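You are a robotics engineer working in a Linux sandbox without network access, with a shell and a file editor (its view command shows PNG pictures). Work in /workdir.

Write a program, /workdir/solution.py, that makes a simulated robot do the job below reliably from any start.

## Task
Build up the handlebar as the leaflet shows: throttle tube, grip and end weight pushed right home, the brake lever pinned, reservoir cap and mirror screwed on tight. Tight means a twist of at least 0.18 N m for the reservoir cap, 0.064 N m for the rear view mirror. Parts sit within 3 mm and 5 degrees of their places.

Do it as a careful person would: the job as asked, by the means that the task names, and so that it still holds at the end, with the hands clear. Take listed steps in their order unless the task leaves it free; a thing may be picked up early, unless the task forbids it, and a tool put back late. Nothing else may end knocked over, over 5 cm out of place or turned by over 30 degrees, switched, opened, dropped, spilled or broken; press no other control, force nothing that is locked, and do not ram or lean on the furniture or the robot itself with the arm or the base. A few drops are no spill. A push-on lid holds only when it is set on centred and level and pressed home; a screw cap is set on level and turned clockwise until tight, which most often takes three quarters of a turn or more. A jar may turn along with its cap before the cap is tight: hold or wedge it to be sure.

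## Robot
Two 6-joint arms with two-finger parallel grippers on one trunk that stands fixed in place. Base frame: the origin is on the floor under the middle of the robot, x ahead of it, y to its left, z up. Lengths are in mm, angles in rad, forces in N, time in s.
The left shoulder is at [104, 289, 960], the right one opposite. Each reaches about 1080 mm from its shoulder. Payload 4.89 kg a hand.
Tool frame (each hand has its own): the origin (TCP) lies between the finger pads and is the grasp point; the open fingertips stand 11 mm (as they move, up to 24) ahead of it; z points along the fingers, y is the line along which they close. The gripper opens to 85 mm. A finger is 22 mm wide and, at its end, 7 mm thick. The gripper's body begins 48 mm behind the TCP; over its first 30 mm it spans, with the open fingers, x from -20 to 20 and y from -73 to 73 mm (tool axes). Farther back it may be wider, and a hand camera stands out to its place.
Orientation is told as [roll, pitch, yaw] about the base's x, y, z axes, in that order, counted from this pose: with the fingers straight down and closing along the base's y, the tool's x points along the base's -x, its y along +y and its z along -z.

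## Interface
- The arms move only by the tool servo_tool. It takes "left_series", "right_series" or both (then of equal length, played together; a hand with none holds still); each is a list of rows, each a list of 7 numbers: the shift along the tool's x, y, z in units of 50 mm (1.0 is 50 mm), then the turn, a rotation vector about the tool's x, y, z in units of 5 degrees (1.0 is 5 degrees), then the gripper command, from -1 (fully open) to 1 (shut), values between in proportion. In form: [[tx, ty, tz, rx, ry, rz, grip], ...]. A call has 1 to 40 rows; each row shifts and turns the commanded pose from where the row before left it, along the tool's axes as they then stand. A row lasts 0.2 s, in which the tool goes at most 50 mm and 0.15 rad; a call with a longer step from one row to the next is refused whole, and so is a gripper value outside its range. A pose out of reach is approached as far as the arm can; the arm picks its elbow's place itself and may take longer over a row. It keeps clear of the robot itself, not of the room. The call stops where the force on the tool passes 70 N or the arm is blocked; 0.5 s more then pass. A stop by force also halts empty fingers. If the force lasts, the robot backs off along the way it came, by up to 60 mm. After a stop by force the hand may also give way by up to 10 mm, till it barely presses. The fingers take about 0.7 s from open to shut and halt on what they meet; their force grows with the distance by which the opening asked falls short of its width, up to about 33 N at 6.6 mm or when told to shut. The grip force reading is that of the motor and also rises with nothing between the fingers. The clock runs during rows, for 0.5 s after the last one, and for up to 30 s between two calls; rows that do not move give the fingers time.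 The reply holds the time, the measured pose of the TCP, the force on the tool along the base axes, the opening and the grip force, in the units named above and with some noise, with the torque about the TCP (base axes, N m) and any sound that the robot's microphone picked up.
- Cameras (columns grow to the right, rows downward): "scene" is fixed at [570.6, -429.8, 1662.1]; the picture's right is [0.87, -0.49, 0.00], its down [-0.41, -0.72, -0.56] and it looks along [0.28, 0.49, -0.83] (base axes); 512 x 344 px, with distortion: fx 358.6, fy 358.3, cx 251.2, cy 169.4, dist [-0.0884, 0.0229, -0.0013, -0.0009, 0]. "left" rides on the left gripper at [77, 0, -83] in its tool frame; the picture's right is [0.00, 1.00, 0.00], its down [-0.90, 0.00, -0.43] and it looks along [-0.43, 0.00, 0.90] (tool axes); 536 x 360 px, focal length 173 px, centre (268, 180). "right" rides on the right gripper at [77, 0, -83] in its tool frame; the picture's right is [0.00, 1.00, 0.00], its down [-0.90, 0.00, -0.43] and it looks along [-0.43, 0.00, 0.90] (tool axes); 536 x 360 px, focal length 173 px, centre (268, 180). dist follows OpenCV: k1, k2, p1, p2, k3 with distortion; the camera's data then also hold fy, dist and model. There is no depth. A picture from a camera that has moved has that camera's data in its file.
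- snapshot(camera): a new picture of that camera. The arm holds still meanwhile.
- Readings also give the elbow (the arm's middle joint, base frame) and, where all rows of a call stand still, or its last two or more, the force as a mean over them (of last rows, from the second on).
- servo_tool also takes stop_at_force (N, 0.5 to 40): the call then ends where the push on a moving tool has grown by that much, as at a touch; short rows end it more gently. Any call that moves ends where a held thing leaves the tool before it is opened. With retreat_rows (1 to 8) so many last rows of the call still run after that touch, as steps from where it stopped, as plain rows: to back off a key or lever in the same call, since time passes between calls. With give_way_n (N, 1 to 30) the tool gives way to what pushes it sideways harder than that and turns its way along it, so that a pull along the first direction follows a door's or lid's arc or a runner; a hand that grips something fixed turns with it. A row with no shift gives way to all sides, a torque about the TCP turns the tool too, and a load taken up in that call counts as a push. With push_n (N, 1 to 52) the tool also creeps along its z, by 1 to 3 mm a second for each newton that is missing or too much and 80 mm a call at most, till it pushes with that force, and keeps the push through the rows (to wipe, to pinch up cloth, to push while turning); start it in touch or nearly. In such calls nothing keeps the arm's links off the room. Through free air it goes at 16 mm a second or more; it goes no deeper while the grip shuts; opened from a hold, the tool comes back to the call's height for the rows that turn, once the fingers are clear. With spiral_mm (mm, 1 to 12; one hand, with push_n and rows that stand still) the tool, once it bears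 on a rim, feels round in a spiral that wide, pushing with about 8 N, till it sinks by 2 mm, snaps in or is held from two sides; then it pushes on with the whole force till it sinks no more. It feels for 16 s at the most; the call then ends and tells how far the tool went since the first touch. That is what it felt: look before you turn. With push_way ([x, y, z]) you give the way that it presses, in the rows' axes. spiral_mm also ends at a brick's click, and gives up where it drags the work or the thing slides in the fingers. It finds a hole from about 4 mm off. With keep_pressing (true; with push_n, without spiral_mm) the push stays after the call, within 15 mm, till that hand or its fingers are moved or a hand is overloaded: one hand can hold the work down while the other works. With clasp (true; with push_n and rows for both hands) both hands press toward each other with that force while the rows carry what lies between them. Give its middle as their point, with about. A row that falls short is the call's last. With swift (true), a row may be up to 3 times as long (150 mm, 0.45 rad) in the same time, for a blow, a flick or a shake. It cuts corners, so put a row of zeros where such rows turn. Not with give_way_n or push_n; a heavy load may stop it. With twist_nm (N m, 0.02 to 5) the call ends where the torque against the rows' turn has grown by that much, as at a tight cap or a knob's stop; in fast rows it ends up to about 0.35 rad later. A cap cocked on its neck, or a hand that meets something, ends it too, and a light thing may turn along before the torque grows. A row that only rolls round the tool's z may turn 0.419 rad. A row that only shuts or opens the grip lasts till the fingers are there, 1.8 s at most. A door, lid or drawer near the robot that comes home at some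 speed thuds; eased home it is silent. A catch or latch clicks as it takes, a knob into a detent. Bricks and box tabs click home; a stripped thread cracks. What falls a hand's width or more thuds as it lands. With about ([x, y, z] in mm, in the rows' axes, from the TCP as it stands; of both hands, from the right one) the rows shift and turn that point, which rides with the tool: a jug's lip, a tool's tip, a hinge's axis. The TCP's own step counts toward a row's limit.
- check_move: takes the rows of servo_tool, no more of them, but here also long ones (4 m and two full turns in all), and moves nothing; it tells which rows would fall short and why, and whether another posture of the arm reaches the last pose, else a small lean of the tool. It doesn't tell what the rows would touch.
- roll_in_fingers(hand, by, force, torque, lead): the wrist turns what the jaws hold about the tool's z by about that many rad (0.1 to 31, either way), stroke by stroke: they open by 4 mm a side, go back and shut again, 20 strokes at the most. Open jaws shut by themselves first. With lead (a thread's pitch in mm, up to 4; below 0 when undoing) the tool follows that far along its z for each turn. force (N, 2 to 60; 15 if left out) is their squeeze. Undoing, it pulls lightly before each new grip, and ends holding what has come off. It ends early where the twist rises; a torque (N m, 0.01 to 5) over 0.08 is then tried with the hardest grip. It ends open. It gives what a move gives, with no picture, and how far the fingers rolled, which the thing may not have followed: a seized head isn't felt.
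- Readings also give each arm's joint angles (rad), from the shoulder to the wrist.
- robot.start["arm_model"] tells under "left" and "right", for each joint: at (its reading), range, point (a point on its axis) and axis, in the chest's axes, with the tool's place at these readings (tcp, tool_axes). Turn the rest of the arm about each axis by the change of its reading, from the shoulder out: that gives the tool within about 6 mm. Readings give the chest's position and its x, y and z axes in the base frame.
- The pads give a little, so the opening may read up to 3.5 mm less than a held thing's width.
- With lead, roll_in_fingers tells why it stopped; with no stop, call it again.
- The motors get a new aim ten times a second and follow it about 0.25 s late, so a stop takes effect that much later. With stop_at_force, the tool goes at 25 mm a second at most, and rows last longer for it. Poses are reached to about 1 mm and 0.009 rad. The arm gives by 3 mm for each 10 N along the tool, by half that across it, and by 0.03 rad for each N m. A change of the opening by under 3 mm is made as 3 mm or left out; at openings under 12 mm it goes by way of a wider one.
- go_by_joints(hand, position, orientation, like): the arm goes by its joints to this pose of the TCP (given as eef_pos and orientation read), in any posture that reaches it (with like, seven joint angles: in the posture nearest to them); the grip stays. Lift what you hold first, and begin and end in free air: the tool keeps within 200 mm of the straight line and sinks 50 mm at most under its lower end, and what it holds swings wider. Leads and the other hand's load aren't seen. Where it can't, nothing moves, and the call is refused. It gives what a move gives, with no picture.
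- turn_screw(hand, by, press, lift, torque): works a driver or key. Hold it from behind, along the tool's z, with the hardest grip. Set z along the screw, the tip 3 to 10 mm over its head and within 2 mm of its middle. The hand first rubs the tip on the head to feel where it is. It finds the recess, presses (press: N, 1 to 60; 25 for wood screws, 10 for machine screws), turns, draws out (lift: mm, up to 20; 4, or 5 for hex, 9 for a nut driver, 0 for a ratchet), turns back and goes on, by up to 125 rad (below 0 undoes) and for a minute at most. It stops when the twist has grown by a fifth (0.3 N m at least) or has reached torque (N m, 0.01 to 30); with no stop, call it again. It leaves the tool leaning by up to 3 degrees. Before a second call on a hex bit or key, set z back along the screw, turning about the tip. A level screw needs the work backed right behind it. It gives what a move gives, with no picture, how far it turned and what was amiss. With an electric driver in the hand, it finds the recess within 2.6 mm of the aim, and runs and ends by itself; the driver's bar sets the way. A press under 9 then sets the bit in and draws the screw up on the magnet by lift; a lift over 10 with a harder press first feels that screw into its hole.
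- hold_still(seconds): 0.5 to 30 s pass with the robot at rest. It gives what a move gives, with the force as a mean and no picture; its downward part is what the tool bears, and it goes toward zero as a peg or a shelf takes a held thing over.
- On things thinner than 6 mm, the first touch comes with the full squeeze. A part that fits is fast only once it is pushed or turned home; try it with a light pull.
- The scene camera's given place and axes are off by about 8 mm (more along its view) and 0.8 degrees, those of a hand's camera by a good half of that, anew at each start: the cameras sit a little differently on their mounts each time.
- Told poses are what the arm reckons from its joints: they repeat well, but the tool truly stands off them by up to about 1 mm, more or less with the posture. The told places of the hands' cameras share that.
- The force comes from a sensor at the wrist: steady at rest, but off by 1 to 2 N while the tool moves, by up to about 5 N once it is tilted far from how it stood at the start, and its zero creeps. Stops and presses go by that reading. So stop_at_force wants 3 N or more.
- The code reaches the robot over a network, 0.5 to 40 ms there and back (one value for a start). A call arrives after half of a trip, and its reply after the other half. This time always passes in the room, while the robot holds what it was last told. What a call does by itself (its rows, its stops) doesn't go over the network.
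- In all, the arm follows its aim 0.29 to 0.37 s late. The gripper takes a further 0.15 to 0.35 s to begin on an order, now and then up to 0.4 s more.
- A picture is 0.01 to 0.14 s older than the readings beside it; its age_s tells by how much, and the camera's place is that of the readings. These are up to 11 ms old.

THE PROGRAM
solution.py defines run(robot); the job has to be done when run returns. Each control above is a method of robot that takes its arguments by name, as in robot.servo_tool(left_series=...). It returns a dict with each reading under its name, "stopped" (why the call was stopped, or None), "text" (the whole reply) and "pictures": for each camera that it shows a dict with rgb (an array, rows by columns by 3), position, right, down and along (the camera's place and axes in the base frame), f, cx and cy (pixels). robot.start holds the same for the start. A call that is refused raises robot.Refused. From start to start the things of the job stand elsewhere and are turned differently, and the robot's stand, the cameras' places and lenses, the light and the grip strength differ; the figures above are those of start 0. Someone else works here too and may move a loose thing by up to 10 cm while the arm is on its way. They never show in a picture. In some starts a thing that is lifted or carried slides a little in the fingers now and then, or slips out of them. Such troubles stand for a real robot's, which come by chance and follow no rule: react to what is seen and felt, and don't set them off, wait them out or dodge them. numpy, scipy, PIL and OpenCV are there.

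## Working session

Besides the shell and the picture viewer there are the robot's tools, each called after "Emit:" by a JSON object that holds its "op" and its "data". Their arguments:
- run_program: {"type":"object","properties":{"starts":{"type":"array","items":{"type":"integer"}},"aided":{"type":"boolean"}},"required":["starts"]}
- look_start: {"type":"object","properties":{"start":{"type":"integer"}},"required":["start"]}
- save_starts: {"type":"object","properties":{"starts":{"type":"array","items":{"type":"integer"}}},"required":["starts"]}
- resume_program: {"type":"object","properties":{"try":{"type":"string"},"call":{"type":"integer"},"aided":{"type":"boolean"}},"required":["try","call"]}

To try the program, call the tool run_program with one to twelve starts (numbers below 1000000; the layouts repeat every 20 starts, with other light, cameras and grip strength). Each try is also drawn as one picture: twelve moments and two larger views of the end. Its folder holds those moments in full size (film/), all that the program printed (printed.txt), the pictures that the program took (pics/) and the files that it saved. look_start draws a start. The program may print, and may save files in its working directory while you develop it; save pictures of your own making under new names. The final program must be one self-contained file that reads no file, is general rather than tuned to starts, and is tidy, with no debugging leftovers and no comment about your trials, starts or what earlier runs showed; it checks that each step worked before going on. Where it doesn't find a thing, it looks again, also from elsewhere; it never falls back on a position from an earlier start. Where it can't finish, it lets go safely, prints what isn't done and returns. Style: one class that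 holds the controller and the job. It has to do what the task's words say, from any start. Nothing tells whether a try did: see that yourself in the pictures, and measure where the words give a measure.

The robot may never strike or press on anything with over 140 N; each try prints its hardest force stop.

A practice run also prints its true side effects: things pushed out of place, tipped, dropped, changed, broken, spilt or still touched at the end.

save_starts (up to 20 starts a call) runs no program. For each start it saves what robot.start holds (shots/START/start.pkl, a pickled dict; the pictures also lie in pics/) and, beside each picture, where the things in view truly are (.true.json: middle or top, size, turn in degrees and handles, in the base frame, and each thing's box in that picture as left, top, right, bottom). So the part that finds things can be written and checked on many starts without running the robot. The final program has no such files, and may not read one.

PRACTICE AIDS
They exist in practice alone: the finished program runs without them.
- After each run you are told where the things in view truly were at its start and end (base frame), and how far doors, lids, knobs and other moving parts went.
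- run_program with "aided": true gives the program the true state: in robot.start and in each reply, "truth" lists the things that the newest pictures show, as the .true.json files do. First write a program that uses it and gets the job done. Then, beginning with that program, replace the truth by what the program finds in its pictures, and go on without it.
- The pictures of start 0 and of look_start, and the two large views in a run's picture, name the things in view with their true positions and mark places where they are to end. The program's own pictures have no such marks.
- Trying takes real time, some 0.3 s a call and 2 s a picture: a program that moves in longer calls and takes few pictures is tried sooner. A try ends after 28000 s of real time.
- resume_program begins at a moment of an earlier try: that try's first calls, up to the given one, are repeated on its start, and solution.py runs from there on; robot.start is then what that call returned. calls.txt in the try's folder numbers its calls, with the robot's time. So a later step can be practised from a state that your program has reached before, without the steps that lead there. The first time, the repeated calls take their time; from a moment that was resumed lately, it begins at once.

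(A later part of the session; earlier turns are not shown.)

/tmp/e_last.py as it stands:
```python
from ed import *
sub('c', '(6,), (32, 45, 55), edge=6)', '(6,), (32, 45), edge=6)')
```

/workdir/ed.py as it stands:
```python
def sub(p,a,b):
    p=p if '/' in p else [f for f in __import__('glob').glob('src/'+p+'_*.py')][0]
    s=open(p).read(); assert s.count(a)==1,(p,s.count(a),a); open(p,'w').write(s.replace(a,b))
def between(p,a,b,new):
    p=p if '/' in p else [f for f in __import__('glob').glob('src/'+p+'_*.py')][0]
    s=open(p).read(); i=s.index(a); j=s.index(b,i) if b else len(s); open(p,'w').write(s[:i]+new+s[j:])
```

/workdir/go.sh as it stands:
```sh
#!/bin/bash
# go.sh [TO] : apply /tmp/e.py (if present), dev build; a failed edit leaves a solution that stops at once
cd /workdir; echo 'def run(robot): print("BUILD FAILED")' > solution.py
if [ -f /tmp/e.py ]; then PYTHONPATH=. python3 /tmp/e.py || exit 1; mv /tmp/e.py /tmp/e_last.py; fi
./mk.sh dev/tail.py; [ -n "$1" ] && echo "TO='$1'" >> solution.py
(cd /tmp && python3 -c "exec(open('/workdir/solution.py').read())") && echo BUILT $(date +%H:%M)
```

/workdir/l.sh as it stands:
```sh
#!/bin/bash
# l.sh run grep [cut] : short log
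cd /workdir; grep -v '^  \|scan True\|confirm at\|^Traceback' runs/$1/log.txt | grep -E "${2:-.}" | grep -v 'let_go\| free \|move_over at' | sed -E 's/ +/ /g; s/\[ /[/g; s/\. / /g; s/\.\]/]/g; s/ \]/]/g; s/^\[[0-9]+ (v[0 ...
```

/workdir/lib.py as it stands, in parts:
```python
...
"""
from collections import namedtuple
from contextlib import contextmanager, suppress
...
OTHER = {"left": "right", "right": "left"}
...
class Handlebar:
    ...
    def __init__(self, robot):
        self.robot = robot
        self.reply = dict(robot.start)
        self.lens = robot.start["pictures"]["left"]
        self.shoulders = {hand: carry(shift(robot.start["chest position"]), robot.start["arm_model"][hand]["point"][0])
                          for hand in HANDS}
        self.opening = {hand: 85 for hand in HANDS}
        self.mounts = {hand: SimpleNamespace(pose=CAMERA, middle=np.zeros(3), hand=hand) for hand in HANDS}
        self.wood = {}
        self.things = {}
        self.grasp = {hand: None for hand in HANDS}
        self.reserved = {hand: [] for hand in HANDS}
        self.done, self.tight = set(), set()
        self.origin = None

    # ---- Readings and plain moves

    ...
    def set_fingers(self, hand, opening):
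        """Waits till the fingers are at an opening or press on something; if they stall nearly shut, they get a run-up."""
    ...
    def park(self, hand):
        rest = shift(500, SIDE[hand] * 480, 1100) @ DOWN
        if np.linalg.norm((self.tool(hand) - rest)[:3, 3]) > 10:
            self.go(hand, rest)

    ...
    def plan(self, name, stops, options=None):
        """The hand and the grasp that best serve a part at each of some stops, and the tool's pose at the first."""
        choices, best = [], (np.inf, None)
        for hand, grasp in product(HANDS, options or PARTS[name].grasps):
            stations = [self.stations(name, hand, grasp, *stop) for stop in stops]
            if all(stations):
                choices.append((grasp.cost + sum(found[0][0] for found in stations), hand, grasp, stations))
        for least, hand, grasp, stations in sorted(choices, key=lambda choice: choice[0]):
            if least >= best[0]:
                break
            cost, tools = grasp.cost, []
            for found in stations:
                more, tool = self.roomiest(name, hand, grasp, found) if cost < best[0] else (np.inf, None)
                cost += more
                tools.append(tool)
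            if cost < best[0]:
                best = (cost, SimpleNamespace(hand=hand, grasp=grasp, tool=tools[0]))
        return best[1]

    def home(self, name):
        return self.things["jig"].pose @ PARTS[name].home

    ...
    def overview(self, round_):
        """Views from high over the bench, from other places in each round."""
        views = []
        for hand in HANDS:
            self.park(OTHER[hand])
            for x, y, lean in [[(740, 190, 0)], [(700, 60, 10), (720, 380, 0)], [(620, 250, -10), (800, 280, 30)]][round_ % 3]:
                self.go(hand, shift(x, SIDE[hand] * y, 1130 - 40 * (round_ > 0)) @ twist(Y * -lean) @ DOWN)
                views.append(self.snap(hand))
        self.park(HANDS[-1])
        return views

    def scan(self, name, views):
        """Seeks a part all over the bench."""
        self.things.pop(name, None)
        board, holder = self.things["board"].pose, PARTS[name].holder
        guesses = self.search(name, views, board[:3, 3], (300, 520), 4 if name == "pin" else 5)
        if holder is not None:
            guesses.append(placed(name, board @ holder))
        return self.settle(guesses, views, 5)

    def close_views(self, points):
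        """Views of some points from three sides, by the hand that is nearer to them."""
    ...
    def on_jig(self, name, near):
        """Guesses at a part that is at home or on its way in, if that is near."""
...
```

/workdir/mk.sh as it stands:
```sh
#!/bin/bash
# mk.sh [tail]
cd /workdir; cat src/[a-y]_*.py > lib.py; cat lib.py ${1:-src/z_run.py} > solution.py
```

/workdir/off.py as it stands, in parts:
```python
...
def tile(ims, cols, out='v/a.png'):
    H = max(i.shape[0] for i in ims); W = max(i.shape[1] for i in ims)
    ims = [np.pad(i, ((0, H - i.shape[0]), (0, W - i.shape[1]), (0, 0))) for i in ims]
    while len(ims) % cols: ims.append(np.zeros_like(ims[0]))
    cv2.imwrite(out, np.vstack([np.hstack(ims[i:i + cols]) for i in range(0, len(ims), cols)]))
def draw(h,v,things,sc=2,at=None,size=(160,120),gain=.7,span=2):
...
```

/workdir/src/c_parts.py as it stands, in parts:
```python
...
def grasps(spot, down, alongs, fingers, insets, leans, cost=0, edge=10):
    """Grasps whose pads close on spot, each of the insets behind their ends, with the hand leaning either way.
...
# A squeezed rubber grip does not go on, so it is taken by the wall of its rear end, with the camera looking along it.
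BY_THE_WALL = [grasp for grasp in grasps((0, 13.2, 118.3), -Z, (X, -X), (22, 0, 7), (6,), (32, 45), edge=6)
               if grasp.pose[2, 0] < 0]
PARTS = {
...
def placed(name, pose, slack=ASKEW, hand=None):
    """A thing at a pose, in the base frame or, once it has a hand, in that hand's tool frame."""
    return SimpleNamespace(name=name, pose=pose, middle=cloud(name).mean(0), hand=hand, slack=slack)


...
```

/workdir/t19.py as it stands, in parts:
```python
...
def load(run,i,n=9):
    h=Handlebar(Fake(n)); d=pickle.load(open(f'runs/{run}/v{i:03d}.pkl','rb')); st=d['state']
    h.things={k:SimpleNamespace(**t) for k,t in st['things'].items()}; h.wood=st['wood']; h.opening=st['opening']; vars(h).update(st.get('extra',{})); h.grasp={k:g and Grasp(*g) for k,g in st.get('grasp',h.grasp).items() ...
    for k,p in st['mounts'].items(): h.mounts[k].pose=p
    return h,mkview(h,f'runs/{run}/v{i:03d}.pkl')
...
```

```bash
cd /workdir && for s in 17 22 3; do ./l.sh 063_start$s ' grip ' 150; echo; done
```

```text
v27 grip locate at [-95.1 231.3 32.1] tilt 90 s.74/138,.75/145,.69/121 ERR [-0 -0 0.4] tilt 90
v30 grip take at [-94.7 228.8 33.5] tilt 90 s.75/144,.77/145,.70/123,.71/122,.73/142,.73/151 r w4.4 F[-2.4 -0.8 -2.1]
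v31 grip hold at [-92.2 229.2 75.2] tilt 89 s.77/147 r w4.4 F[-1.9 -1.5 -3.4] ERR [-0.1 -2.2 1.5] tilt 89
v33 grip hold off [-4.7 -6 130.4] 3.6 s.73/146,.71/89 r w3.5 F[-2 -0.8 -3] ERR [0.6 -2.1 1] tilt 87
v35 grip hold off [0.4 -0.4 133.5] 0.4 s.73/144,.78/90 r w3.5 F[-1.8 -1 -2.9] ERR [-0 -1.8 2] tilt 90
v35 grip line_up off [-0.8 0.6 134.5] 0.3 s.73/144,.78/90 r w3.5 F[-2.1 -0.8 -2.9]
v35 grip push False off [0.4 0.2 45.1] 0.3 s.73/144,.78/90 r w3.5 F[-2.2 -1.4 -3.1]
v35 grip feed True off [0.4 0.2 45.1] 0.3 s.73/144,.78/90 r w3.5 F[-2.2 -1.4 -3.1]
v38 grip locate off [-1.2 0 44.7] 0.2 s.72/141,.75/141,.77/109 ERR [-0.6 -0.4 0.5] tilt 90
v39 grip confirm off [-1.2 -0.1 44.6] 0.3 s.71/141,.75/142,.78/110,.70/139 ERR [-0.5 -0.3 0.4] tilt 90
v40 grip confirm off [-1.2 -0.2 44.4] 0.2 s.71/141,.74/141,.79/110,.71/139,.67/164 ERR [-0.4 -0.2 0.4] tilt 90
v41 grip confirm off [-1.2 -0.2 44.3] 0.2 s.70/140,.73/142,.77/110,.71/136,.68/162,.67/153 ERR [-0.4 -0.1 0.5] tilt 90
v41 grip take off [-1.2 -0.2 44.3] 0.2 s.70/140,.73/142,.77/110,.71/136,.68/162,.67/153 l w34.1 F[0.3 -0.4 0.3]
v41 grip push False off [-1.1 -0.3 5.1] 0.2 s.70/140,.73/142,.77/110,.71/136,.68/162,.67/153 l w34.1 F[-0.1 -0.9 0.1]
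v41 grip push True off [-0.6 -0.6 -0.5] 0.2 s.70/140,.73/142,.77/110,.71/136,.68/162,.67/153 l w34.1 F[-0.1 -2.1 0]
v44 grip locate off [-1.1 -0.2 0.2] 0.3 s.70/123,.76/130,.80/99 ERR [-0.4 -0.8 0.3] tilt 90
== grip cpu 11

v27 grip locate at [-95.4 230.5 31.7] tilt 90 s.71/131,.76/135,.72/113 ERR [-0.4 0.4 0.8] tilt 90
v30 grip take at [-95.6 228.7 32.8] tilt 90 s.72/134,.76/135,.73/113,.76/119,.78/143,.76/152 r w5.3 F[-2.2 -0.1 3.3]
v31 grip hold at [-93.2 228.6 73.9] tilt 90 s.81/148 r w5.3 F[-0.9 0.8 2] ERR [-0.2 -1.6 2] tilt 89
v33 grip hold off [-0.3 0.6 138.5] 1.2 s.75/148,.47/95 r w5.3 F[-1.7 0.3 1.9] ERR [-0.4 -1.7 3.1] tilt 89
v35 grip hold off [0.7 -0.1 129.1] 0.6 s.77/148,.56/93 r w5.3 F[-0.6 1.3 2.3] ERR [-0.1 -1.4 2.2] tilt 90
v37 grip hold off [0.8 -0.9 135.2] 0.2 s.78/148,.52/98 r w5.3 F[-0.7 1.5 2.7] ERR [-0.2 -1.2 2.2] tilt 90
v37 grip line_up off [0.6 -0.2 134.8] 0.2 s.78/148,.52/98 r w5.3 F[-0.5 1.7 3]
v37 grip push False off [-0.2 -0.4 42.8] 0.2 s.78/148,.52/98 r w5.3 F[-0.1 0.3 3.4]
v37 grip feed True off [-0.2 -0.4 42.8] 0.2 s.78/148,.52/98 r w5.3 F[-0.1 0.3 3.4]
v40 grip locate off [-1.2 -0.4 40.2] 0.2 s.74/138,.82/144,.78/109 ERR [-0.1 0.1 1.1] tilt 90
v41 grip confirm off [-1.1 -0.5 40.3] 0.2 s.74/136,.82/140,.78/110,.77/135 ERR [-0.1 0.1 1.1] tilt 90
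v42 grip confirm off [-0.8 -0.5 40.3] 0.2 s.73/136,.82/141,.77/109,.78/136,.71/154 ERR [0 -0 1.2] tilt 90
v43 grip confirm off [-0.5 -0.6 40.3] 0.4 s.69/137,.81/141,.76/109,.78/137,.74/154,.68/147 ERR [0.1 -0 1.4] tilt 90
v43 grip take off [-0.5 -0.8 40.3] 0.5 s.69/137,.81/141,.76/109,.78/137,.74/154,.68/147 r w33.8 F[0.1 -0.3 0]
v43 grip push False off [-0.6 -1 6.2] 0.5 s.69/137,.81/141,.76/109,.78/137,.74/154,.68/147 r w33.8 F[0 -0.9 -0.1]
v43 grip push True off [-0.4 -1.1 0.5] 0.5 s.69/137,.81/141,.76/109,.78/137,.74/154,.68/147 r w33.8 F[-0.4 -1.4 -0.6]
v46 grip locate off [-1.3 -0.1 0.2] 0.1 s.77/136,.82/125,.72/105 ERR [-0.2 0.2 1.1] tilt 90
== grip cpu 13

v27 grip locate at [-94.5 230.3 32.9] tilt 90 s.59/143,.64/144,.60/122 ERR [-0.4 -0.1 -0.1] tilt 90
v30 grip take at [-95.6 230.9 32.7] tilt 90 s.59/141,.66/144,.63/123,.72/121,.76/148,.74/159 r w5.6 F[-1.9 -1.8 -0.5]
v31 grip hold at [-92.6 230.3 73.1] tilt 90 s.80/152 r w5.6 F[-0.3 -1.5 -1.8] ERR [-0.6 -0 -0.9] tilt 89
v33 grip hold off [-0.2 -0.5 133.9] 0.7 s.74/151,.63/85 r w5.6 F[-0.3 -1.3 -1.4] ERR [-0.2 0.4 0.4] tilt 89
v33 grip line_up off [-0.4 -0.4 133.7] 0.1 s.74/151,.63/85 r w5.6 F[0.1 -1.2 -1.4]
v33 grip push False off [0.4 -0.8 44.5] 0.1 s.74/151,.63/85 r w5.6 F[-0.5 -1.6 -1.6]
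v33 grip feed True off [0.4 -0.8 44.5] 0.1 s.74/151,.63/85 r w5.6 F[-0.5 -1.6 -1.6]
v36 grip locate off [-1.2 -0.3 43.7] 0.1 s.72/140,.82/142,.78/115 ERR [-0.4 1.1 -0.2] tilt 90
v37 grip confirm off [-0.9 -0.2 43.8] 0.1 s.72/141,.82/144,.74/116,.72/140 ERR [-0.5 1.1 -0] tilt 90
v38 grip confirm off [-0.3 0.1 43.9] 0.3 s.70/141,.78/145,.70/115,.77/139,.67/167 ERR [-0.8 0.9 0.3] tilt 90
v39 grip confirm off [0 0.1 44] 0.5 s.67/141,.77/145,.67/119,.78/139,.71/166,.69/161 ERR [-0.8 0.8 0.4] tilt 90
v39 grip take off [0 -0.1 44] 0.5 s.67/141,.77/145,.67/119,.78/139,.71/166,.69/161 r w34.3 F[-0.9 -0.1 -0.4]
v39 grip push False off [-0.1 0.4 4.7] 0.5 s.67/141,.77/145,.67/119,.78/139,.71/166,.69/161 r w34.3 F[-0.6 0 -0.5]
v39 grip push True off [0.2 0 0.3] 0.5 s.67/141,.77/145,.67/119,.78/139,.71/166,.69/161 r w34.3 F[-1 -1.4 -0.5]
v42 grip locate off [-1.3 -0.3 0.2] 0.0 s.78/140,.82/129,.72/111 ERR [-0.4 1.8 -0.1] tilt 90
== grip cpu 10
```

```bash
cd /workdir && cat > /tmp/e.py <<'EOF'
from ed import *
sub('c', '''grasps((0, 13.2, 118.3), -Z, (X, -X), (22, 0, 7), (6,), (32, 45), edge=6)
               if''', '''grasps((0, 13.2, 118.3), -Z, (X, -X), (19, 0, 6), (7,), (45,), edge=5.7)
               if''')
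EOF
./go.sh; for d in runs/0[3-6]*; do [ -f $d/printed.txt ] && grep -v 'dev stop' $d/printed.txt | grep -iv 'grip' | sort | uniq -c | sed "s|^ *|${d#runs/} |" | cut -c1-150; done | tail -70
```

```text
BUILT 04:03
055_start6 1 start 14.5 0.1 [-0.4 -0.1  5.2] [0. 0. 0.] ([848.0, 80.0, 867.0], 0)
055_start6 1 w0 0.0 15.1 [ 0.1 -0.2  3. ] [-0.1  0.  -1.4] ([848.0, 80.0, 867.0], 0)
055_start6 1 w4 0.0 15.3 [0.5 0.  3. ] [-0.1  0.  -1.4] ([848.0, 80.0, 867.0], 0)
056_start6 1   lifted 650.6 14.1 0.0 [ 0.7 -0.4 -0.3] [-0.1  0.1 18.7] ([848.0, 80.0, 886.0], 1)
056_start6 1   lifted 661.4 14.1 0.0 [ 0.4  0.1 -0.2] [ 0.2  0.2 18.7] ([848.0, 80.0, 883.0], 1)
056_start6 1   lifted 672.4 8.8 0.1 [ 0.5 -0.3 -1. ] [-0.8 -0.3 20.3] ([847.0, 80.0, 887.0], 0)
056_start6 1   lifted 683.3 7.1 0.0 [ 0.  -0.1 -0.4] [-0.7  0.2 19.7] ([848.0, 80.0, 887.0], 2)
056_start6 1   lifted 693.7 6.1 0.1 [ 0.  -0.4 -0.3] [-0.1  0.1 20. ] ([848.0, 80.0, 887.0], 0)
056_start6 1   lifted 703.8 18.1 0.0 [ 0.   0.1 -0.3] [ 0.2  0.3 20. ] ([848.0, 79.0, 871.0], 13)
056_start6 1   lifted 713.5 14.1 0.1 [ 0.   0.2 -0.4] [ 0.1  0.1 19.6] ([848.0, 80.0, 886.0], 0)
056_start6 1   released 0 665.6 0.0 20.1 [ 0.3 -0.1  0.2] [0.2 0.1 2.1] ([848.0, 80.0, 867.0], 0)
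056_start6 1   released 0 676.1 0.0 2.4 [ 0.4 -0.9 -0.7] [ 0.7 -0.1  1.7] ([848.0, 80.0, 867.0], 0)
056_start6 1   released 0 697.9 0.0 14.9 [-0.7 -0.8  4.6] [-0.3 -0.5 -1.4] ([848.0, 80.0, 867.0], 0)
056_start6 1   released 0 707.4 0.0 20.8 [0.  0.1 0.1] [-0.2  0.   7.9] ([848.0, 80.0, 867.0], 0)
056_start6 1   released 0 717.8 0.0 15.5 [-0.5  0.4  4.4] [-0.2 -0.3 -1.4] ([848.0, 80.0, 867.0], 0)
056_start6 1   released 3 687.1 0.0 0.1 [-0.6 -0.1  4. ] [ 0.   0.6 -1.4] ([848.0, 80.0, 867.0], 0)
056_start6 1   released 4 654.8 0.0 15.4 [-0.4  0.   6.1] [ 0.4  0.4 -1.6] ([848.0, 80.0, 867.0], 0)
056_start6 1   up 655.9 4.0 0.1 [ 0.1  0.  -0.3] [-0.5 -0.3 15.5] ([848.0, 80.0, 867.0], 0)
056_start6 1   up 666.9 0.0 19.9 [ 0.3  0.  -0.6] [ 0.4  0.1 19.6] ([848.0, 80.0, 867.0], 0)
056_start6 1   up 677.4 0.0 2.0 [ 0.9 -0.3 -0.5] [ 0.4 -0.3 20. ] ([848.0, 80.0, 867.0], 0)
056_start6 1   up 688.2 2.3 0.0 [ 0.4  0.3 -0.9] [ 0.3 -0.5 17.6] ([848.0, 80.0, 867.0], 0)
056_start6 1   up 698.9 0.0 15.3 [ 0.1 -0.2 -0.8] [ 0.6  0.3 15. ] ([848.0, 80.0, 867.0], 0)
056_start6 1   up 708.6 0.0 20.3 [ 0.1  0.1 -1. ] [ 0.1  0.1 19.8] ([848.0, 80.0, 867.0], 0)
056_start6 1   up 718.7 0.0 18.5 [-0.1  0.3 -0.9] [ 0.3  0.4 14.6] ([848.0, 80.0, 867.0], 0)
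056_start6 1 open 13 649.1 14.1 0.2 [ 0.4 -0.3  2.1] [-0.1 -0.1 -0.2] ([848.0, 80.0, 867.0], 0)
056_start6 1 open 13 660.1 14.1 0.0 [ 0.6 -0.2  2.6] [-0.4 -0.3  0.9] ([847.0, 80.0, 867.0], 0)
056_start6 1 open 13 712.3 14.1 0.1 [ 0.9 -0.2  1.8] [-0.1  0.4  0.1] ([848.0, 80.0, 867.0], 0)
056_start6 1 open 18 702.5 19.9 0.1 [ 0.5  0.  -0.1] [ 0.  -0.3  0.2] ([847.0, 80.0, 867.0], 0)
056_start6 1 open 6 692.3 6.1 0.0 [ 0.7 -0.3 -0.3] [-0.3  0.1 -0.4] ([847.0, 80.0, 867.0], 0)
056_start6 1 open 9 671.1 8.8 0.1 [0.5 0.  0.1] [0.2 0.2 0.3] ([848.0, 80.0, 867.0], 0)
056_start6 1 open 9 682.1 8.4 0.0 [ 1.1 -0.2  0.2] [-0.4  0.   0.2] ([847.0, 80.0, 867.0], 0)
056_start6 1 start 632.1 14.5 0.1 [-0.4 -0.1  5.2] [0. 0. 0.] ([848.0, 80.0, 867.0], 0)
056_start6 1 w0 638.0 0.0 0.1 [ 0.3 -0.2  3.6] [ 0.   0.1 -1.4] ([848.0, 80.0, 867.0], 0)
056_start6 1 w0 639.0 0.0 0.0 [0.2 0.1 3.3] [ 0.   0.1 -1.4] ([848.0, 80.0, 867.0], 0)
056_start6 1 w0 642.3 0.0 15.0 [0.6 0.2 3.6] [-0.1 -0.2 -1.4] ([848.0, 80.0, 867.0], 0)
056_start6 1 w13 640.4 13.2 0.0 [ 0.3 -0.2  4.1] [-0.2  0.  -0.7] ([848.0, 80.0, 867.0], 0)
057_start10 1 Trying anew: the fingers closed to 3.5 mm on the diaphragm.
057_start10 1 Trying anew: the fingers closed to 4.1 mm on the diaphragm.
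057_start10 1 Trying anew: the fingers closed to 4.9 mm on the diaphragm.
057_start8 1 Stopped: the diaphragm is not in its place. Not done: diaphragm, plate, cap, mirror.
057_start8 2 Trying anew: no hand can take the diaphragm as it lies.
057_start8 2 Trying anew: the diaphragm is not in the left hand.
057_start8 1 Trying anew: the diaphragm is nowhere to be seen.
057_start8 1 Trying anew: the fingers closed to 1.2 mm on the diaphragm.
057_start8 1 Trying anew: the fingers closed to 1.5 mm on the diaphragm.
057_start8 1 Trying anew: the fingers closed to 2.0 mm on the diaphragm.
057_start8 1 Trying anew: the fingers closed to 4.0 mm on the diaphragm.
057_start8 1 Trying anew: the fingers closed to 4.8 mm on the diaphragm.
058_start10 1 11 1.5s 11.6/0.0 11.6/0.1 11.6/0.0 ((765.0, 1), 11.6) | 1.5s 0.0/25.3 0.0/26.1 0.0/26.3 (746.0, 0)
058_start10 1 11 1.7s 11.6/0.0 11.6/0.0 11.6/0.2 ((765.0, 1), 11.6) | 1.5s 0.0/26.3 0.0/25.7 0.0/25.5 (746.0, 0)
058_start10 1 12 1.5s 12.5/0.0 12.5/0.0 12.5/0.0 ((764.0, 1), 12.5) | 1.5s 0.0/23.9 0.0/24.5 0.0/24.3 (746.0, 0)
058_start10 1 12 1.5s 12.8/0.0 12.8/0.0 12.8/0.1 ((765.0, 2), 12.8) | 2.0s 0.0/24.2 0.0/24.5 0.0/24.4 (746.0, 0)
058_start10 1 13 1.5s 13.6/0.1 13.6/0.1 13.6/0.1 ((765.0, 1), 13.6) | 1.9s 0.0/25.7 0.0/25.1 0.0/25.8 (746.0, 0)
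058_start10 1 13 1.7s 13.6/0.1 13.6/0.0 13.6/0.2 ((764.0, 1), 13.6) | 1.7s 0.0/25.5 0.0/26.3 0.0/26.3 (746.0, 0)
058_start10 1 13 5.9s 13.6/0.0 13.6/0.0 13.6/0.1 ((762.0, 0), 13.9) | 1.5s 0.0/25.7 0.0/25.6 0.0/26.3 (746.0, 0)
058_start10 1 9 2.0s 8.7/0.2 8.7/0.0 8.7/0.1 ((766.0, 0), 8.7) | 1.5s 0.0/2.1 0.0/2.0 0.0/1.9 (746.0, 0)
058_start10 1 9 2.1s 4.1/0.0 9.3/0.0 9.3/0.0 ((766.0, 0), 9.3) | 2.2s 0.0/25.8 0.0/25.5 0.0/25.4 (746.0, 0)
058_start10 1 9 2.3s 3.5/0.0 9.9/0.1 9.9/0.0 ((765.0, 1), 9.9) | 1.5s 0.0/25.1 0.0/25.1 0.0/24.6 (746.0, 0)
062_start22 1   closed ([708.0, 100.0, 787.0], 90, -8.0, 6.5, 39.1)
062_start22 1   closed ([709.0, 100.0, 787.0], 90, -180.0, 4.2, 36.4)
062_start22 1   closed ([709.0, 101.0, 787.0], 90, -178.0, 6.5, 39.8)
062_start22 1   lifted ([707.0, 100.0, 826.0], 90, -29.0, 6.1, 38.6)
062_start22 1   lifted ([708.0, 101.0, 826.0], 89, -172.0, 6.5, 39.6)
062_start22 1   lifted ([709.0, 100.0, 826.0], 90, 180.0, 4.2, 36.9)
062_start22 1   moved ([707.0, 101.0, 827.0], 90, 9.0, 6.1, 38.7)
062_start22 1   moved ([709.0, 100.0, 826.0], 90, -173.0, 6.5, 38.9)
062_start22 1   moved ([710.0, 100.0, 827.0], 90, 180.0, 4.2, 36.6)
062_start22 1 flange40 left [ 0.6  0.  -0.8] [-0.8  0.  -0.6] ([709.0, 100.0, 787.0], 90, -180.0, 22.0, 0.0)
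062_start22 1 wall45 c9 left [ 0.1  0.7 -0.7] [-0.1  0.7  0.7] ([709.0, 101.0, 786.0], 90, -123.0, 85.1, 0.1)
062_start22 1 wall58 c10 left [ 0.3  0.9 -0.5] [-0.4  0.5  0.7] ([709.0, 101.0, 786.0], 90, 179.0, 22.0, 0.0)
```

```bash
cd /workdir && for d in runs/0[2-6]*; do [ -f $d/printed.txt ] && grep -h 'is not in the\|no longer' $d/printed.txt | grep -v 'the grip' | sed 's/Trying anew: the //; s/ is not in the / !/; s/ hand.//; s/ is no longer where it was seen./ MOVED/' | tr '\n' ';' | sed "s|^|${d#runs/} |; s|$|\n|"; done; ls runs | tr '\n' ' '
```

```text
030_start9     raise RuntimeError(f"the {name} !{hand});RuntimeError: the tube !right hand;
031_start9     raise RuntimeError(f"the {name} !{hand});
039_start9 lever !left;
046_start12 diaphragm !left;
047_start16 lever !right;
048_start7 diaphragm MOVED;
054_start6 diaphragm !left;
057_start8 diaphragm !left;diaphragm !left;
002_start1 003_start9 004_start9 005_start9 006_start9 007_start9 008_start9 009_start9 010_start9 011_start9 012_start9 013_start9 014_start9 015_start9 016_start9 017_start9 018_start9 019_start9 020_start9 021_start9 022_start9 023_start9 024_start9 025_start9 026_start9 027_start9 028_start9 029_start0 029_start1 029_start2 029_start3 029_start4 029_start5 029_start6 029_start7 029_start8 029_start9 030_start9 031_start9 032_start9 033_start9 034_start9 035_start9 036_start9 037_start9 038_start9 039_start9 040_start9 041_start9 042_start12 042_start17 042_start2 042_start3 043_start12 044_start12 045_start12 046_start12 046_start3 047_start0 047_start16 047_start17 047_start18 047_start7 048_start0 048_start16 048_start18 048_start3 048_start7 049_start0 049_start18 049_start3 049_start7 050_start0 051_start0 052_start1 052_start2 052_start20 052_start23 052_start37 052_start4 053_start16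 054_start21 054_start22 054_start24 054_start5 054_start6 054_start8 055_start6 056_start6 057_start10 057_start22 057_start8 058_start10 059_start10 059_start22 059_start24 059_start4 059_start8 060_start22 060_start24 060_start8 061_start22 061_start24 061_start8 062_start22 063_start17 063_start22 063_start3 
```

```bash
cd /workdir && cat > /tmp/e.py <<'EOF'
from ed import *
sub('a', 'from collections import namedtuple', 'from collections import Counter, namedtuple')
sub('d', '''        self.origin = None
''', '''        self.origin = None
        self.uses = Counter()
''')
sub('f', '''        """The hand and the grasp that best serve a part at each of some stops, and the tool's pose at the first."""
''', '''        """The hand and the grasp that best serve a part at each of some stops, and the tool's pose at the first.

        A grasp that has been tried again and again counts for less.
        """
''')
sub('f', '''                choices.append((grasp.cost + sum(found[0][0] for found in stations), hand, grasp, stations))
        for least, hand, grasp, stations in sorted(choices, key=lambda choice: choice[0]):
            if least >= best[0]:
                break
            cost, tools = grasp.cost, []
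''', '''                cost = grasp.cost + 25 * max(self.uses[hand, id(grasp)] - 1, 0)
                choices.append((cost + sum(found[0][0] for found in stations), cost, hand, grasp, stations))
        for least, cost, hand, grasp, stations in sorted(choices, key=lambda choice: choice[0]):
            if least >= best[0]:
                break
            tools = []
''')
sub('g', '''        self.park(OTHER[hand])
        self.set_fingers(hand, grasp.opening)
''', '''        self.uses[hand, id(grasp)] += 1
        self.park(OTHER[hand])
        self.set_fingers(hand, grasp.opening)
''')
sub('g', '''            guesses.append(placed(name, board @ holder))
''', '''            guesses.append(placed(name, board @ holder))
        if self.origin is not None:
            guesses += self.on_jig(name, self.home(name)[:3, 3])
''')
EOF
./go.sh
```

```text
BUILT 04:04
```

Emit:
{"op": "run_program", "data": {"starts": [11,13,14,15,19], "aided": true}}

```text
start 11: the program ran to its end; ended at 1173 s after 489 calls; force stops 0; side effects: none; picture: runs/064_start11/film.png
truly, at the start (base frame, mm): throttle tube middle [709.0, -388.0, 782.0], turned -39.0 degrees; rubber grip middle [709.0, 100.0, 786.0], turned -119.0 degrees; bar end weight middle [689.0, -226.0, 776.0], turned -93.0 degrees; brake lever middle [911.0, -365.0, 770.0], turned -90.0 degrees; pivot pin middle [907.0, -216.0, 760.0], turned -132.0 degrees; rubber diaphragm middle [773.0, 103.0, 760.0], turned -104.0 degrees; diaphragm plate middle [805.0, 224.0, 759.0], turned 171.0 degrees; reservoir cap middle [877.0, 102.0, 763.0], turned 96.0 degrees; rear view mirror middle [929.0, 165.0, 835.0], turned -90.0 degrees; handlebar middle [819.0, -104.0, 812.0], turned -90.0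 degrees; handlebar board middle [804.0, -130.0, 761.0], turned -90.0 degrees
truly, at the end (base frame, mm): rubber grip middle [804.0, -185.0, 833.0], turned 131.0 degrees; bar end weight middle [804.0, -244.0, 833.0], turned 90.0 degrees; brake lever middle [855.0, -150.0, 832.0], turned -91.0 degrees; pivot pin middle [844.0, -79.0, 839.0], turned -171.0 degrees; reservoir cap middle [848.0, -20.0, 871.0], turned 82.0 degrees; rear view mirror middle [804.0, -51.0, 937.0], turned -90.0 degrees

start 13: the program ran to its end; ended at 1209 s after 484 calls; force stops 0; side effects: none; picture: runs/064_start13/film.png
truly, at the start (base frame, mm): throttle tube middle [709.0, -288.0, 782.0], turned -39.0 degrees; rubber grip middle [709.0, 200.0, 786.0], turned -119.0 degrees; bar end weight middle [689.0, -126.0, 776.0], turned -93.0 degrees; brake lever middle [911.0, -265.0, 770.0], turned -90.0 degrees; pivot pin middle [967.0, -87.0, 760.0], turned 180.0 degrees; rubber diaphragm middle [950.0, 130.0, 760.0], turned 30.0 degrees; diaphragm plate middle [744.0, 322.0, 759.0], turned 129.0 degrees; reservoir cap middle [869.0, 195.0, 763.0], turned -90.0 degrees; rear view mirror middle [929.0, 265.0, 835.0], turned -90.0 degrees
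truly, at the end (base frame, mm): rubber grip middle [803.0, -87.0, 833.0], turned 61.0 degrees; bar end weight middle [803.0, -146.0, 833.0], turned 90.0 degrees; brake lever middle [854.0, -51.0, 832.0], turned -91.0 degrees; pivot pin middle [843.0, 19.0, 839.0], turned 160.0 degrees; reservoir cap middle [847.0, 79.0, 871.0], turned -148.0 degrees; rear view mirror middle [803.0, 48.0, 937.0], turned -90.0 degrees

start 14: the program ran to its end; ended at 1194 s after 491 calls; force stops 0; side effects: none; picture: runs/064_start14/film.png
truly, at the start (base frame, mm): throttle tube middle [709.0, -288.0, 782.0], turned -33.0 degrees; rubber grip middle [709.0, 200.0, 786.0], turned -121.0 degrees; bar end weight middle [689.0, -126.0, 776.0], turned -92.0 degrees; brake lever middle [911.0, -265.0, 770.0], turned -90.0 degrees; pivot pin middle [950.0, -63.0, 760.0], turned 12.0 degrees; rubber diaphragm middle [867.0, 338.0, 755.0], turned -45.0 degrees; diaphragm plate middle [780.0, 216.0, 759.0], turned -144.0 degrees; reservoir cap middle [869.0, 195.0, 763.0], turned -90.0 degrees; rear view mirror middle [929.0, 265.0, 835.0], turned -90.0 degrees; handlebar middle [819.0, -4.0, 812.0], turned -90.0 degrees
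truly, at the end (base frame, mm): rubber grip middle [803.0, -85.0, 833.0], turned 131.0 degrees; bar end weight middle [803.0, -144.0, 833.0], turned 174.0 degrees; brake lever middle [855.0, -50.0, 832.0], turned -90.0 degrees; pivot pin middle [843.0, 21.0, 839.0], turned 78.0 degrees; reservoir cap middle [847.0, 80.0, 871.0], turned -43.0 degrees; rear view mirror middle [803.0, 49.0, 937.0], turned -88.0 degrees
Trying anew: the right hand did not get where it was sent (stopped in row 5 (right hand): the held thing left the tool; the commanded pose is now the measured one).

start 15: the program ran to its end; ended at 1132 s after 481 calls; force stops 0; side effects: none; picture: runs/064_start15/film.png
truly, at the start (base frame, mm): throttle tube middle [709.0, -288.0, 782.0], turned -39.0 degrees; rubber grip middle [709.0, 200.0, 786.0], turned -120.0 degrees; bar end weight middle [689.0, -126.0, 776.0], turned -93.0 degrees; brake lever middle [911.0, -265.0, 770.0], turned -90.0 degrees; pivot pin middle [964.0, -163.0, 760.0], turned -32.0 degrees; rubber diaphragm middle [795.0, 246.0, 760.0], turned -82.0 degrees; diaphragm plate middle [724.0, 327.0, 759.0], turned 160.0 degrees; reservoir cap middle [869.0, 195.0, 763.0], turned -90.0 degrees; rear view mirror middle [929.0, 265.0, 835.0], turned -90.0 degrees; handlebar middle [819.0, -4.0, 812.0], turned -90.0 degrees
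truly, at the end (base frame, mm): rubber grip middle [803.0, -85.0, 833.0], turned 81.0 degrees; bar end weight middle [803.0, -145.0, 833.0], turned 90.0 degrees; brake lever middle [853.0, -50.0, 832.0], turned -90.0 degrees; pivot pin middle [842.0, 20.0, 839.0], turned -112.0 degrees; reservoir cap middle [846.0, 80.0, 871.0], turned -140.0 degrees; rear view mirror middle [803.0, 49.0, 937.0], turned -90.0 degrees

start 19: the program ran to its end; ended at 1536 s after 809 calls; force stops 0; side effects: none; picture: runs/064_start19/film.png
truly, at the start (base frame, mm): throttle tube middle [709.0, -388.0, 782.0], turned -40.0 degrees; rubber grip middle [709.0, 100.0, 786.0], turned -120.0 degrees; bar end weight middle [689.0, -226.0, 776.0], turned -93.0 degrees; brake lever middle [911.0, -365.0, 770.0], turned -90.0 degrees; pivot pin middle [921.0, -174.0, 760.0], turned -30.0 degrees; rubber diaphragm middle [644.0, 53.0, 760.0], turned -52.0 degrees; diaphragm plate middle [865.0, 219.0, 759.0], turned -20.0 degrees; reservoir cap middle [872.0, 114.0, 763.0], turned 12.0 degrees; rear view mirror middle [929.0, 165.0, 835.0], turned -90.0 degrees; handlebar board middle [804.0, -130.0, 761.0], turned -90.0 degrees; handlebar middle [819.0, -104.0, 812.0], turned -90.0 degrees
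truly, at the end (base frame, mm): rubber grip middle [804.0, -186.0, 833.0], turned 180.0 degrees; bar end weight middle [804.0, -244.0, 833.0], turned 89.0 degrees; brake lever middle [855.0, -150.0, 832.0], turned -90.0 degrees; pivot pin middle [919.0, -173.0, 761.0], turned -30.0 degrees; rubber diaphragm middle [644.0, 53.0, 760.0], turned -52.0 degrees; diaphragm plate middle [865.0, 219.0, 759.0], turned -20.0 degrees; reservoir cap middle [872.0, 114.0, 763.0], turned 12.0 degrees; rear view mirror middle [929.0, 165.0, 835.0], turned -90.0 degrees
Trying anew: the pin is nowhere to be seen.
Trying anew: the pin is nowhere to be seen.
Trying anew: the pin is nowhere to be seen.
Trying anew: the pin is nowhere to be seen.
Trying anew: the pin is nowhere to be seen.
Trying anew: the pin is nowhere to be seen.
Trying anew: the pin is nowhere to be seen.
Trying anew: the pin is nowhere to be seen.
Trying anew: the pin is nowhere to be seen.
Trying anew: the pin is nowhere to be seen.
Trying anew: the pin is nowhere to be seen.
Stopped: the pin is not in its place. Not done: pin, diaphragm, plate, cap, mirror.
```

```bash
cd /workdir; ./l.sh 064_start19 'pin' 150 | head -30; grep -n 'pin scan' runs/064_start19/log.txt | head -5; ./l.sh 064_start14 'FAILED|STOP' 200; grep -B3 -A12 'STOP' runs/064_start14/log.txt | cut -c1-170 | head -40
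```

```text
v66 pin scan False
v70 pin scan False
v72 pin scan False
v76 pin scan False
v80 pin scan False
v82 pin scan False
v82 pin locate FAILED the pin is nowhere to be seen
v82 pin free
v82 pin free
v98 pin scan False
v102 pin scan False
v104 pin scan False
v108 pin scan False
v112 pin scan False
v114 pin scan False
v114 pin locate FAILED the pin is nowhere to be seen
v114 pin free
v114 pin free
v118 pin scan False
v122 pin scan False
v124 pin scan False
v128 pin scan False
v132 pin scan False
v134 pin scan False
v134 pin locate FAILED the pin is nowhere to be seen
v134 pin free
v134 pin free
v138 pin scan False
v142 pin scan False
v144 pin scan False
69:[183 v66 381s] pin scan False
70:[193 v70 398s] pin scan False
71:[199 v72 412s] pin scan False
72:[210 v76 431s] pin scan False
73:[221 v80 450s] pin scan False
[139] STOP right stopped in row 5 (right hand): the held thing left the tool
[304] STOP left stopped in row 3 (left hand): the held thing left the tool
[135 v48 289s] weight confirm at [-115.   -96.5   22.8] tilt 89 s.64/101,.64/110,.75/89,.73/109,.72/144,.72/158 ERR [ 0.1 -0.7  0.6] tilt 90
[136 v48 291s] weight take off [-57.7 115.5 -18.1] 0.5 s.64/101,.64/110,.75/89,.73/109,.72/144,.72/158 r w29.6 F[ 0.  -0.6  0.1]
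[138 v49 293s] weight check_hold off [-17.6 116.1 -19.2] 1.3 s.62/157 r w29.6 F[ 0.2 -0.5 -1.2] ERR [-0.3 -0.6  1.1] tilt 90
[139] STOP right stopped in row 5 (right hand): the held thing left the tool; the commanded pose is now the measured one | []
[139 v49 295s] weight free off [-0.5 73.6 31.8] 0.4 s.62/157 r w0.0 F[0.1 0.  0.2]
[141 v49 298s] weight let_go at [ -73.1 -146.3   80.1] tilt 90 s.62/157
[141 v49 298s] weight free at [ -73.1 -146.3   80.1] tilt 90 s.62/157
[154 v55 324s] weight locate at [-104.4 -116.5   16. ] tilt 92 s.65/97,.70/110,.78/92 ERR [-0.4  0.3  0.8] tilt 91
[158 v56 336s] weight confirm at [-104.7 -117.2   15.5] tilt 91 s.68/98,.73/107,.79/89,.70/98 ERR [-0.6 -0.4  0.3] tilt 91
[160 v57 339s] weight confirm at [-104.7 -117.    16.3] tilt 91 s.69/97,.73/107,.80/89,.68/99,.63/126 ERR [-0.6 -0.1  1.1] tilt 91
[162 v58 341s] weight confirm at [-104.7 -116.5   16.7] tilt 90 s.69/97,.73/107,.80/89,.68/99,.62/128,.61/137 ERR [-0.6  0.3  1.5] tilt 91
[163 v58 343s] weight take off [-63.4 104.4   2. ] 0.7 s.69/97,.73/107,.80/89,.68/99,.62/128,.61/137 l w29.1 F[0.4 0.4 1. ]
[165 v59 344s] weight check_hold off [-23.3 104.8   2.4] 0.6 s.50/121 l w29.1 F[ 1.1  0.8 -0.7] ERR [-0.4 -0.2  0.5] tilt 92
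[169 v61 352s] weight check_hold off [ 0.4 -0.9 48.4] 0.5 s.78/122,.68/51 l w29.1 F[0.8 1.1 0.1] ERR [-0.1 -0.4  0.3] tilt 91
[170 v61 354s] weight line_up off [ 0.1  0.2 49.4] 0.2 s.78/122,.68/51 l w29.1 F[0.4 1.3 0.3]
[171 v61 358s] weight push False off [ 1.  -0.1  4.3] 0.2 s.78/122,.68/51 l w29.1 F[0.1 0.9 0.8]
--
[301 v107 637s] diaphragm line_up off [-0.3 -0.3 27. ] 0.3 s.43/69,.58/46 l w11.5 F[ 0.  -0.2  0.4]
[302 v107 641s] diaphragm push False off [-0.3  0.4 -0.8] 0.2 s.43/69,.58/46 l w10.4 F[-0.7  0.   4.7]
[302 v107 641s] diaphragm feed True off [-0.3  0.4 -0.8] 0.2 s.43/69,.58/46 l w10.4 F[-0.7  0.   4.7]
[304] STOP left stopped in row 3 (left hand): the held thing left the tool; the commanded pose is now the measured one | []
[304 v107 644s] diaphragm let_go off [-0.3  0.4 -0.8] 0.2 s.43/69,.58/46
[311 v110 659s] diaphragm locate off [ 0.5  0.2 -0. ] 0.2 s.72/47,.53/60,.80/23 ERR [-0.6  0.1  0.7] tilt 0
== diaphragm cpu 11
[317 v113 672s] plate locate at [-24.3 245.9   5.2] tilt 0 s.57/68,.75/67,.56/70 ERR [-0.2 -0.2 -0. ] tilt 0
[320 v114 679s] plate confirm at [-24.2 245.9   5.3] tilt 0 s.56/69,.76/67,.56/69,.72/54 ERR [-0.1 -0.3  0.1] tilt 0
[322 v115 682s] plate confirm at [-24.1 245.9   5.6] tilt 0 s.51/68,.75/67,.57/69,.71/54,.61/67 ERR [ 0.  -0.3  0.4] tilt 0
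[324 v116 684s] plate confirm at [-24.  245.9   5.9] tilt 0 s.47/69,.75/67,.55/69,.73/54,.68/67,.69/71 ERR [ 0.1 -0.2  0.6] tilt 0
[325 v116 686s] plate take at [-24.  245.6   5.9] tilt 0 s.47/69,.75/67,.55/69,.73/54,.68/67,.69/71 l w38.1 F[-0.2 -0.2  0.6]
[327 v117 687s] plate check_hold off [-67.5 135.  -72.3] 0.5 s.70/70 l w38.1 F[-0.2  0.   0. ] ERR [-0.3  0.4  0.1] tilt 0
[331 v119 696s] plate check_hold off [-2.   0.3 25.4] 0.4 s.87/69,.60/23 l w37.6 F[-0.2 -0.1  0.3] ERR [-0.6  0.3  1.5] tilt 0
[332 v119 697s] plate line_up off [ 0.1  0.1 25.5] 0.1 s.87/69,.60/23 l w37.6 F[-0.4  0.1  0.3]
[333 v119 700s] plate push True off [ 0.  -0.   3.8] 0.1 s.87/69,.60/23 l w37.6 F[-0.1 -0.5  1.3]
```

View /workdir/runs/064_start19/film.png

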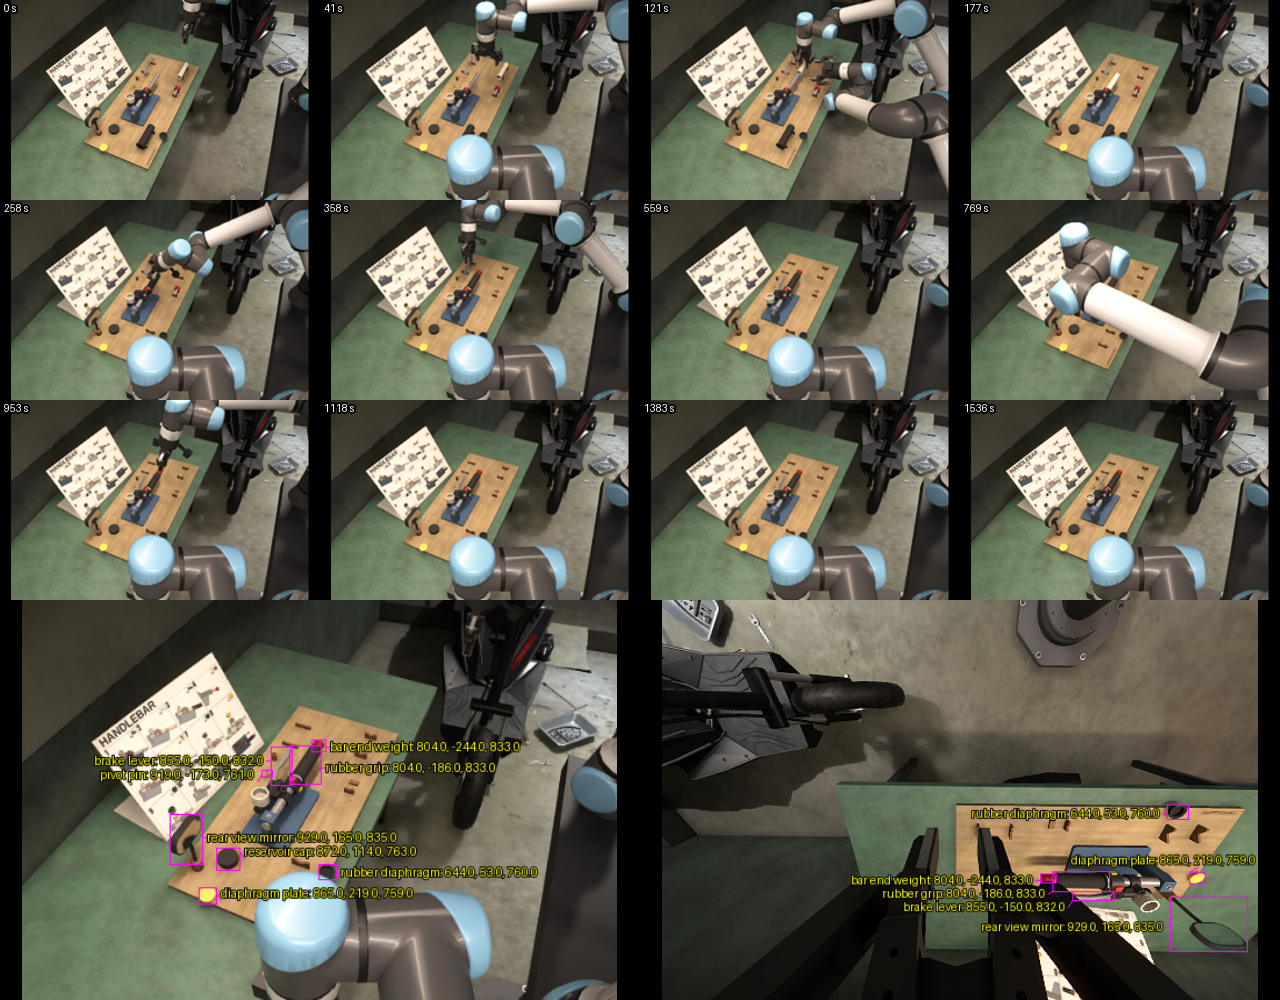

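```bash
cd /workdir && cat > t38.py <<'EOF'
exec(open('t19.py').read())
run=sys.argv[1]; at=np.array(eval(sys.argv[2]),float); ims=[]
for i in map(int,sys.argv[3].split(',')):
    h,v=load(run,i); im=draw(h,v,[],sc=5,at=at,size=(64,44),gain=1); cv2.putText(im:=im.copy(),f'{i}{v.camera[0]}',(3,14),0,.5,(0,255,255)); ims.append(im)
tile(ims,5)
EOF
timeout 200 python3 t38.py 064_start19 '(920,-173,760)' 1,2,3,4,5,6,7,63,64,65,66,67,68,69,70,71,72,100,102,104
```

```text
(no output)
```

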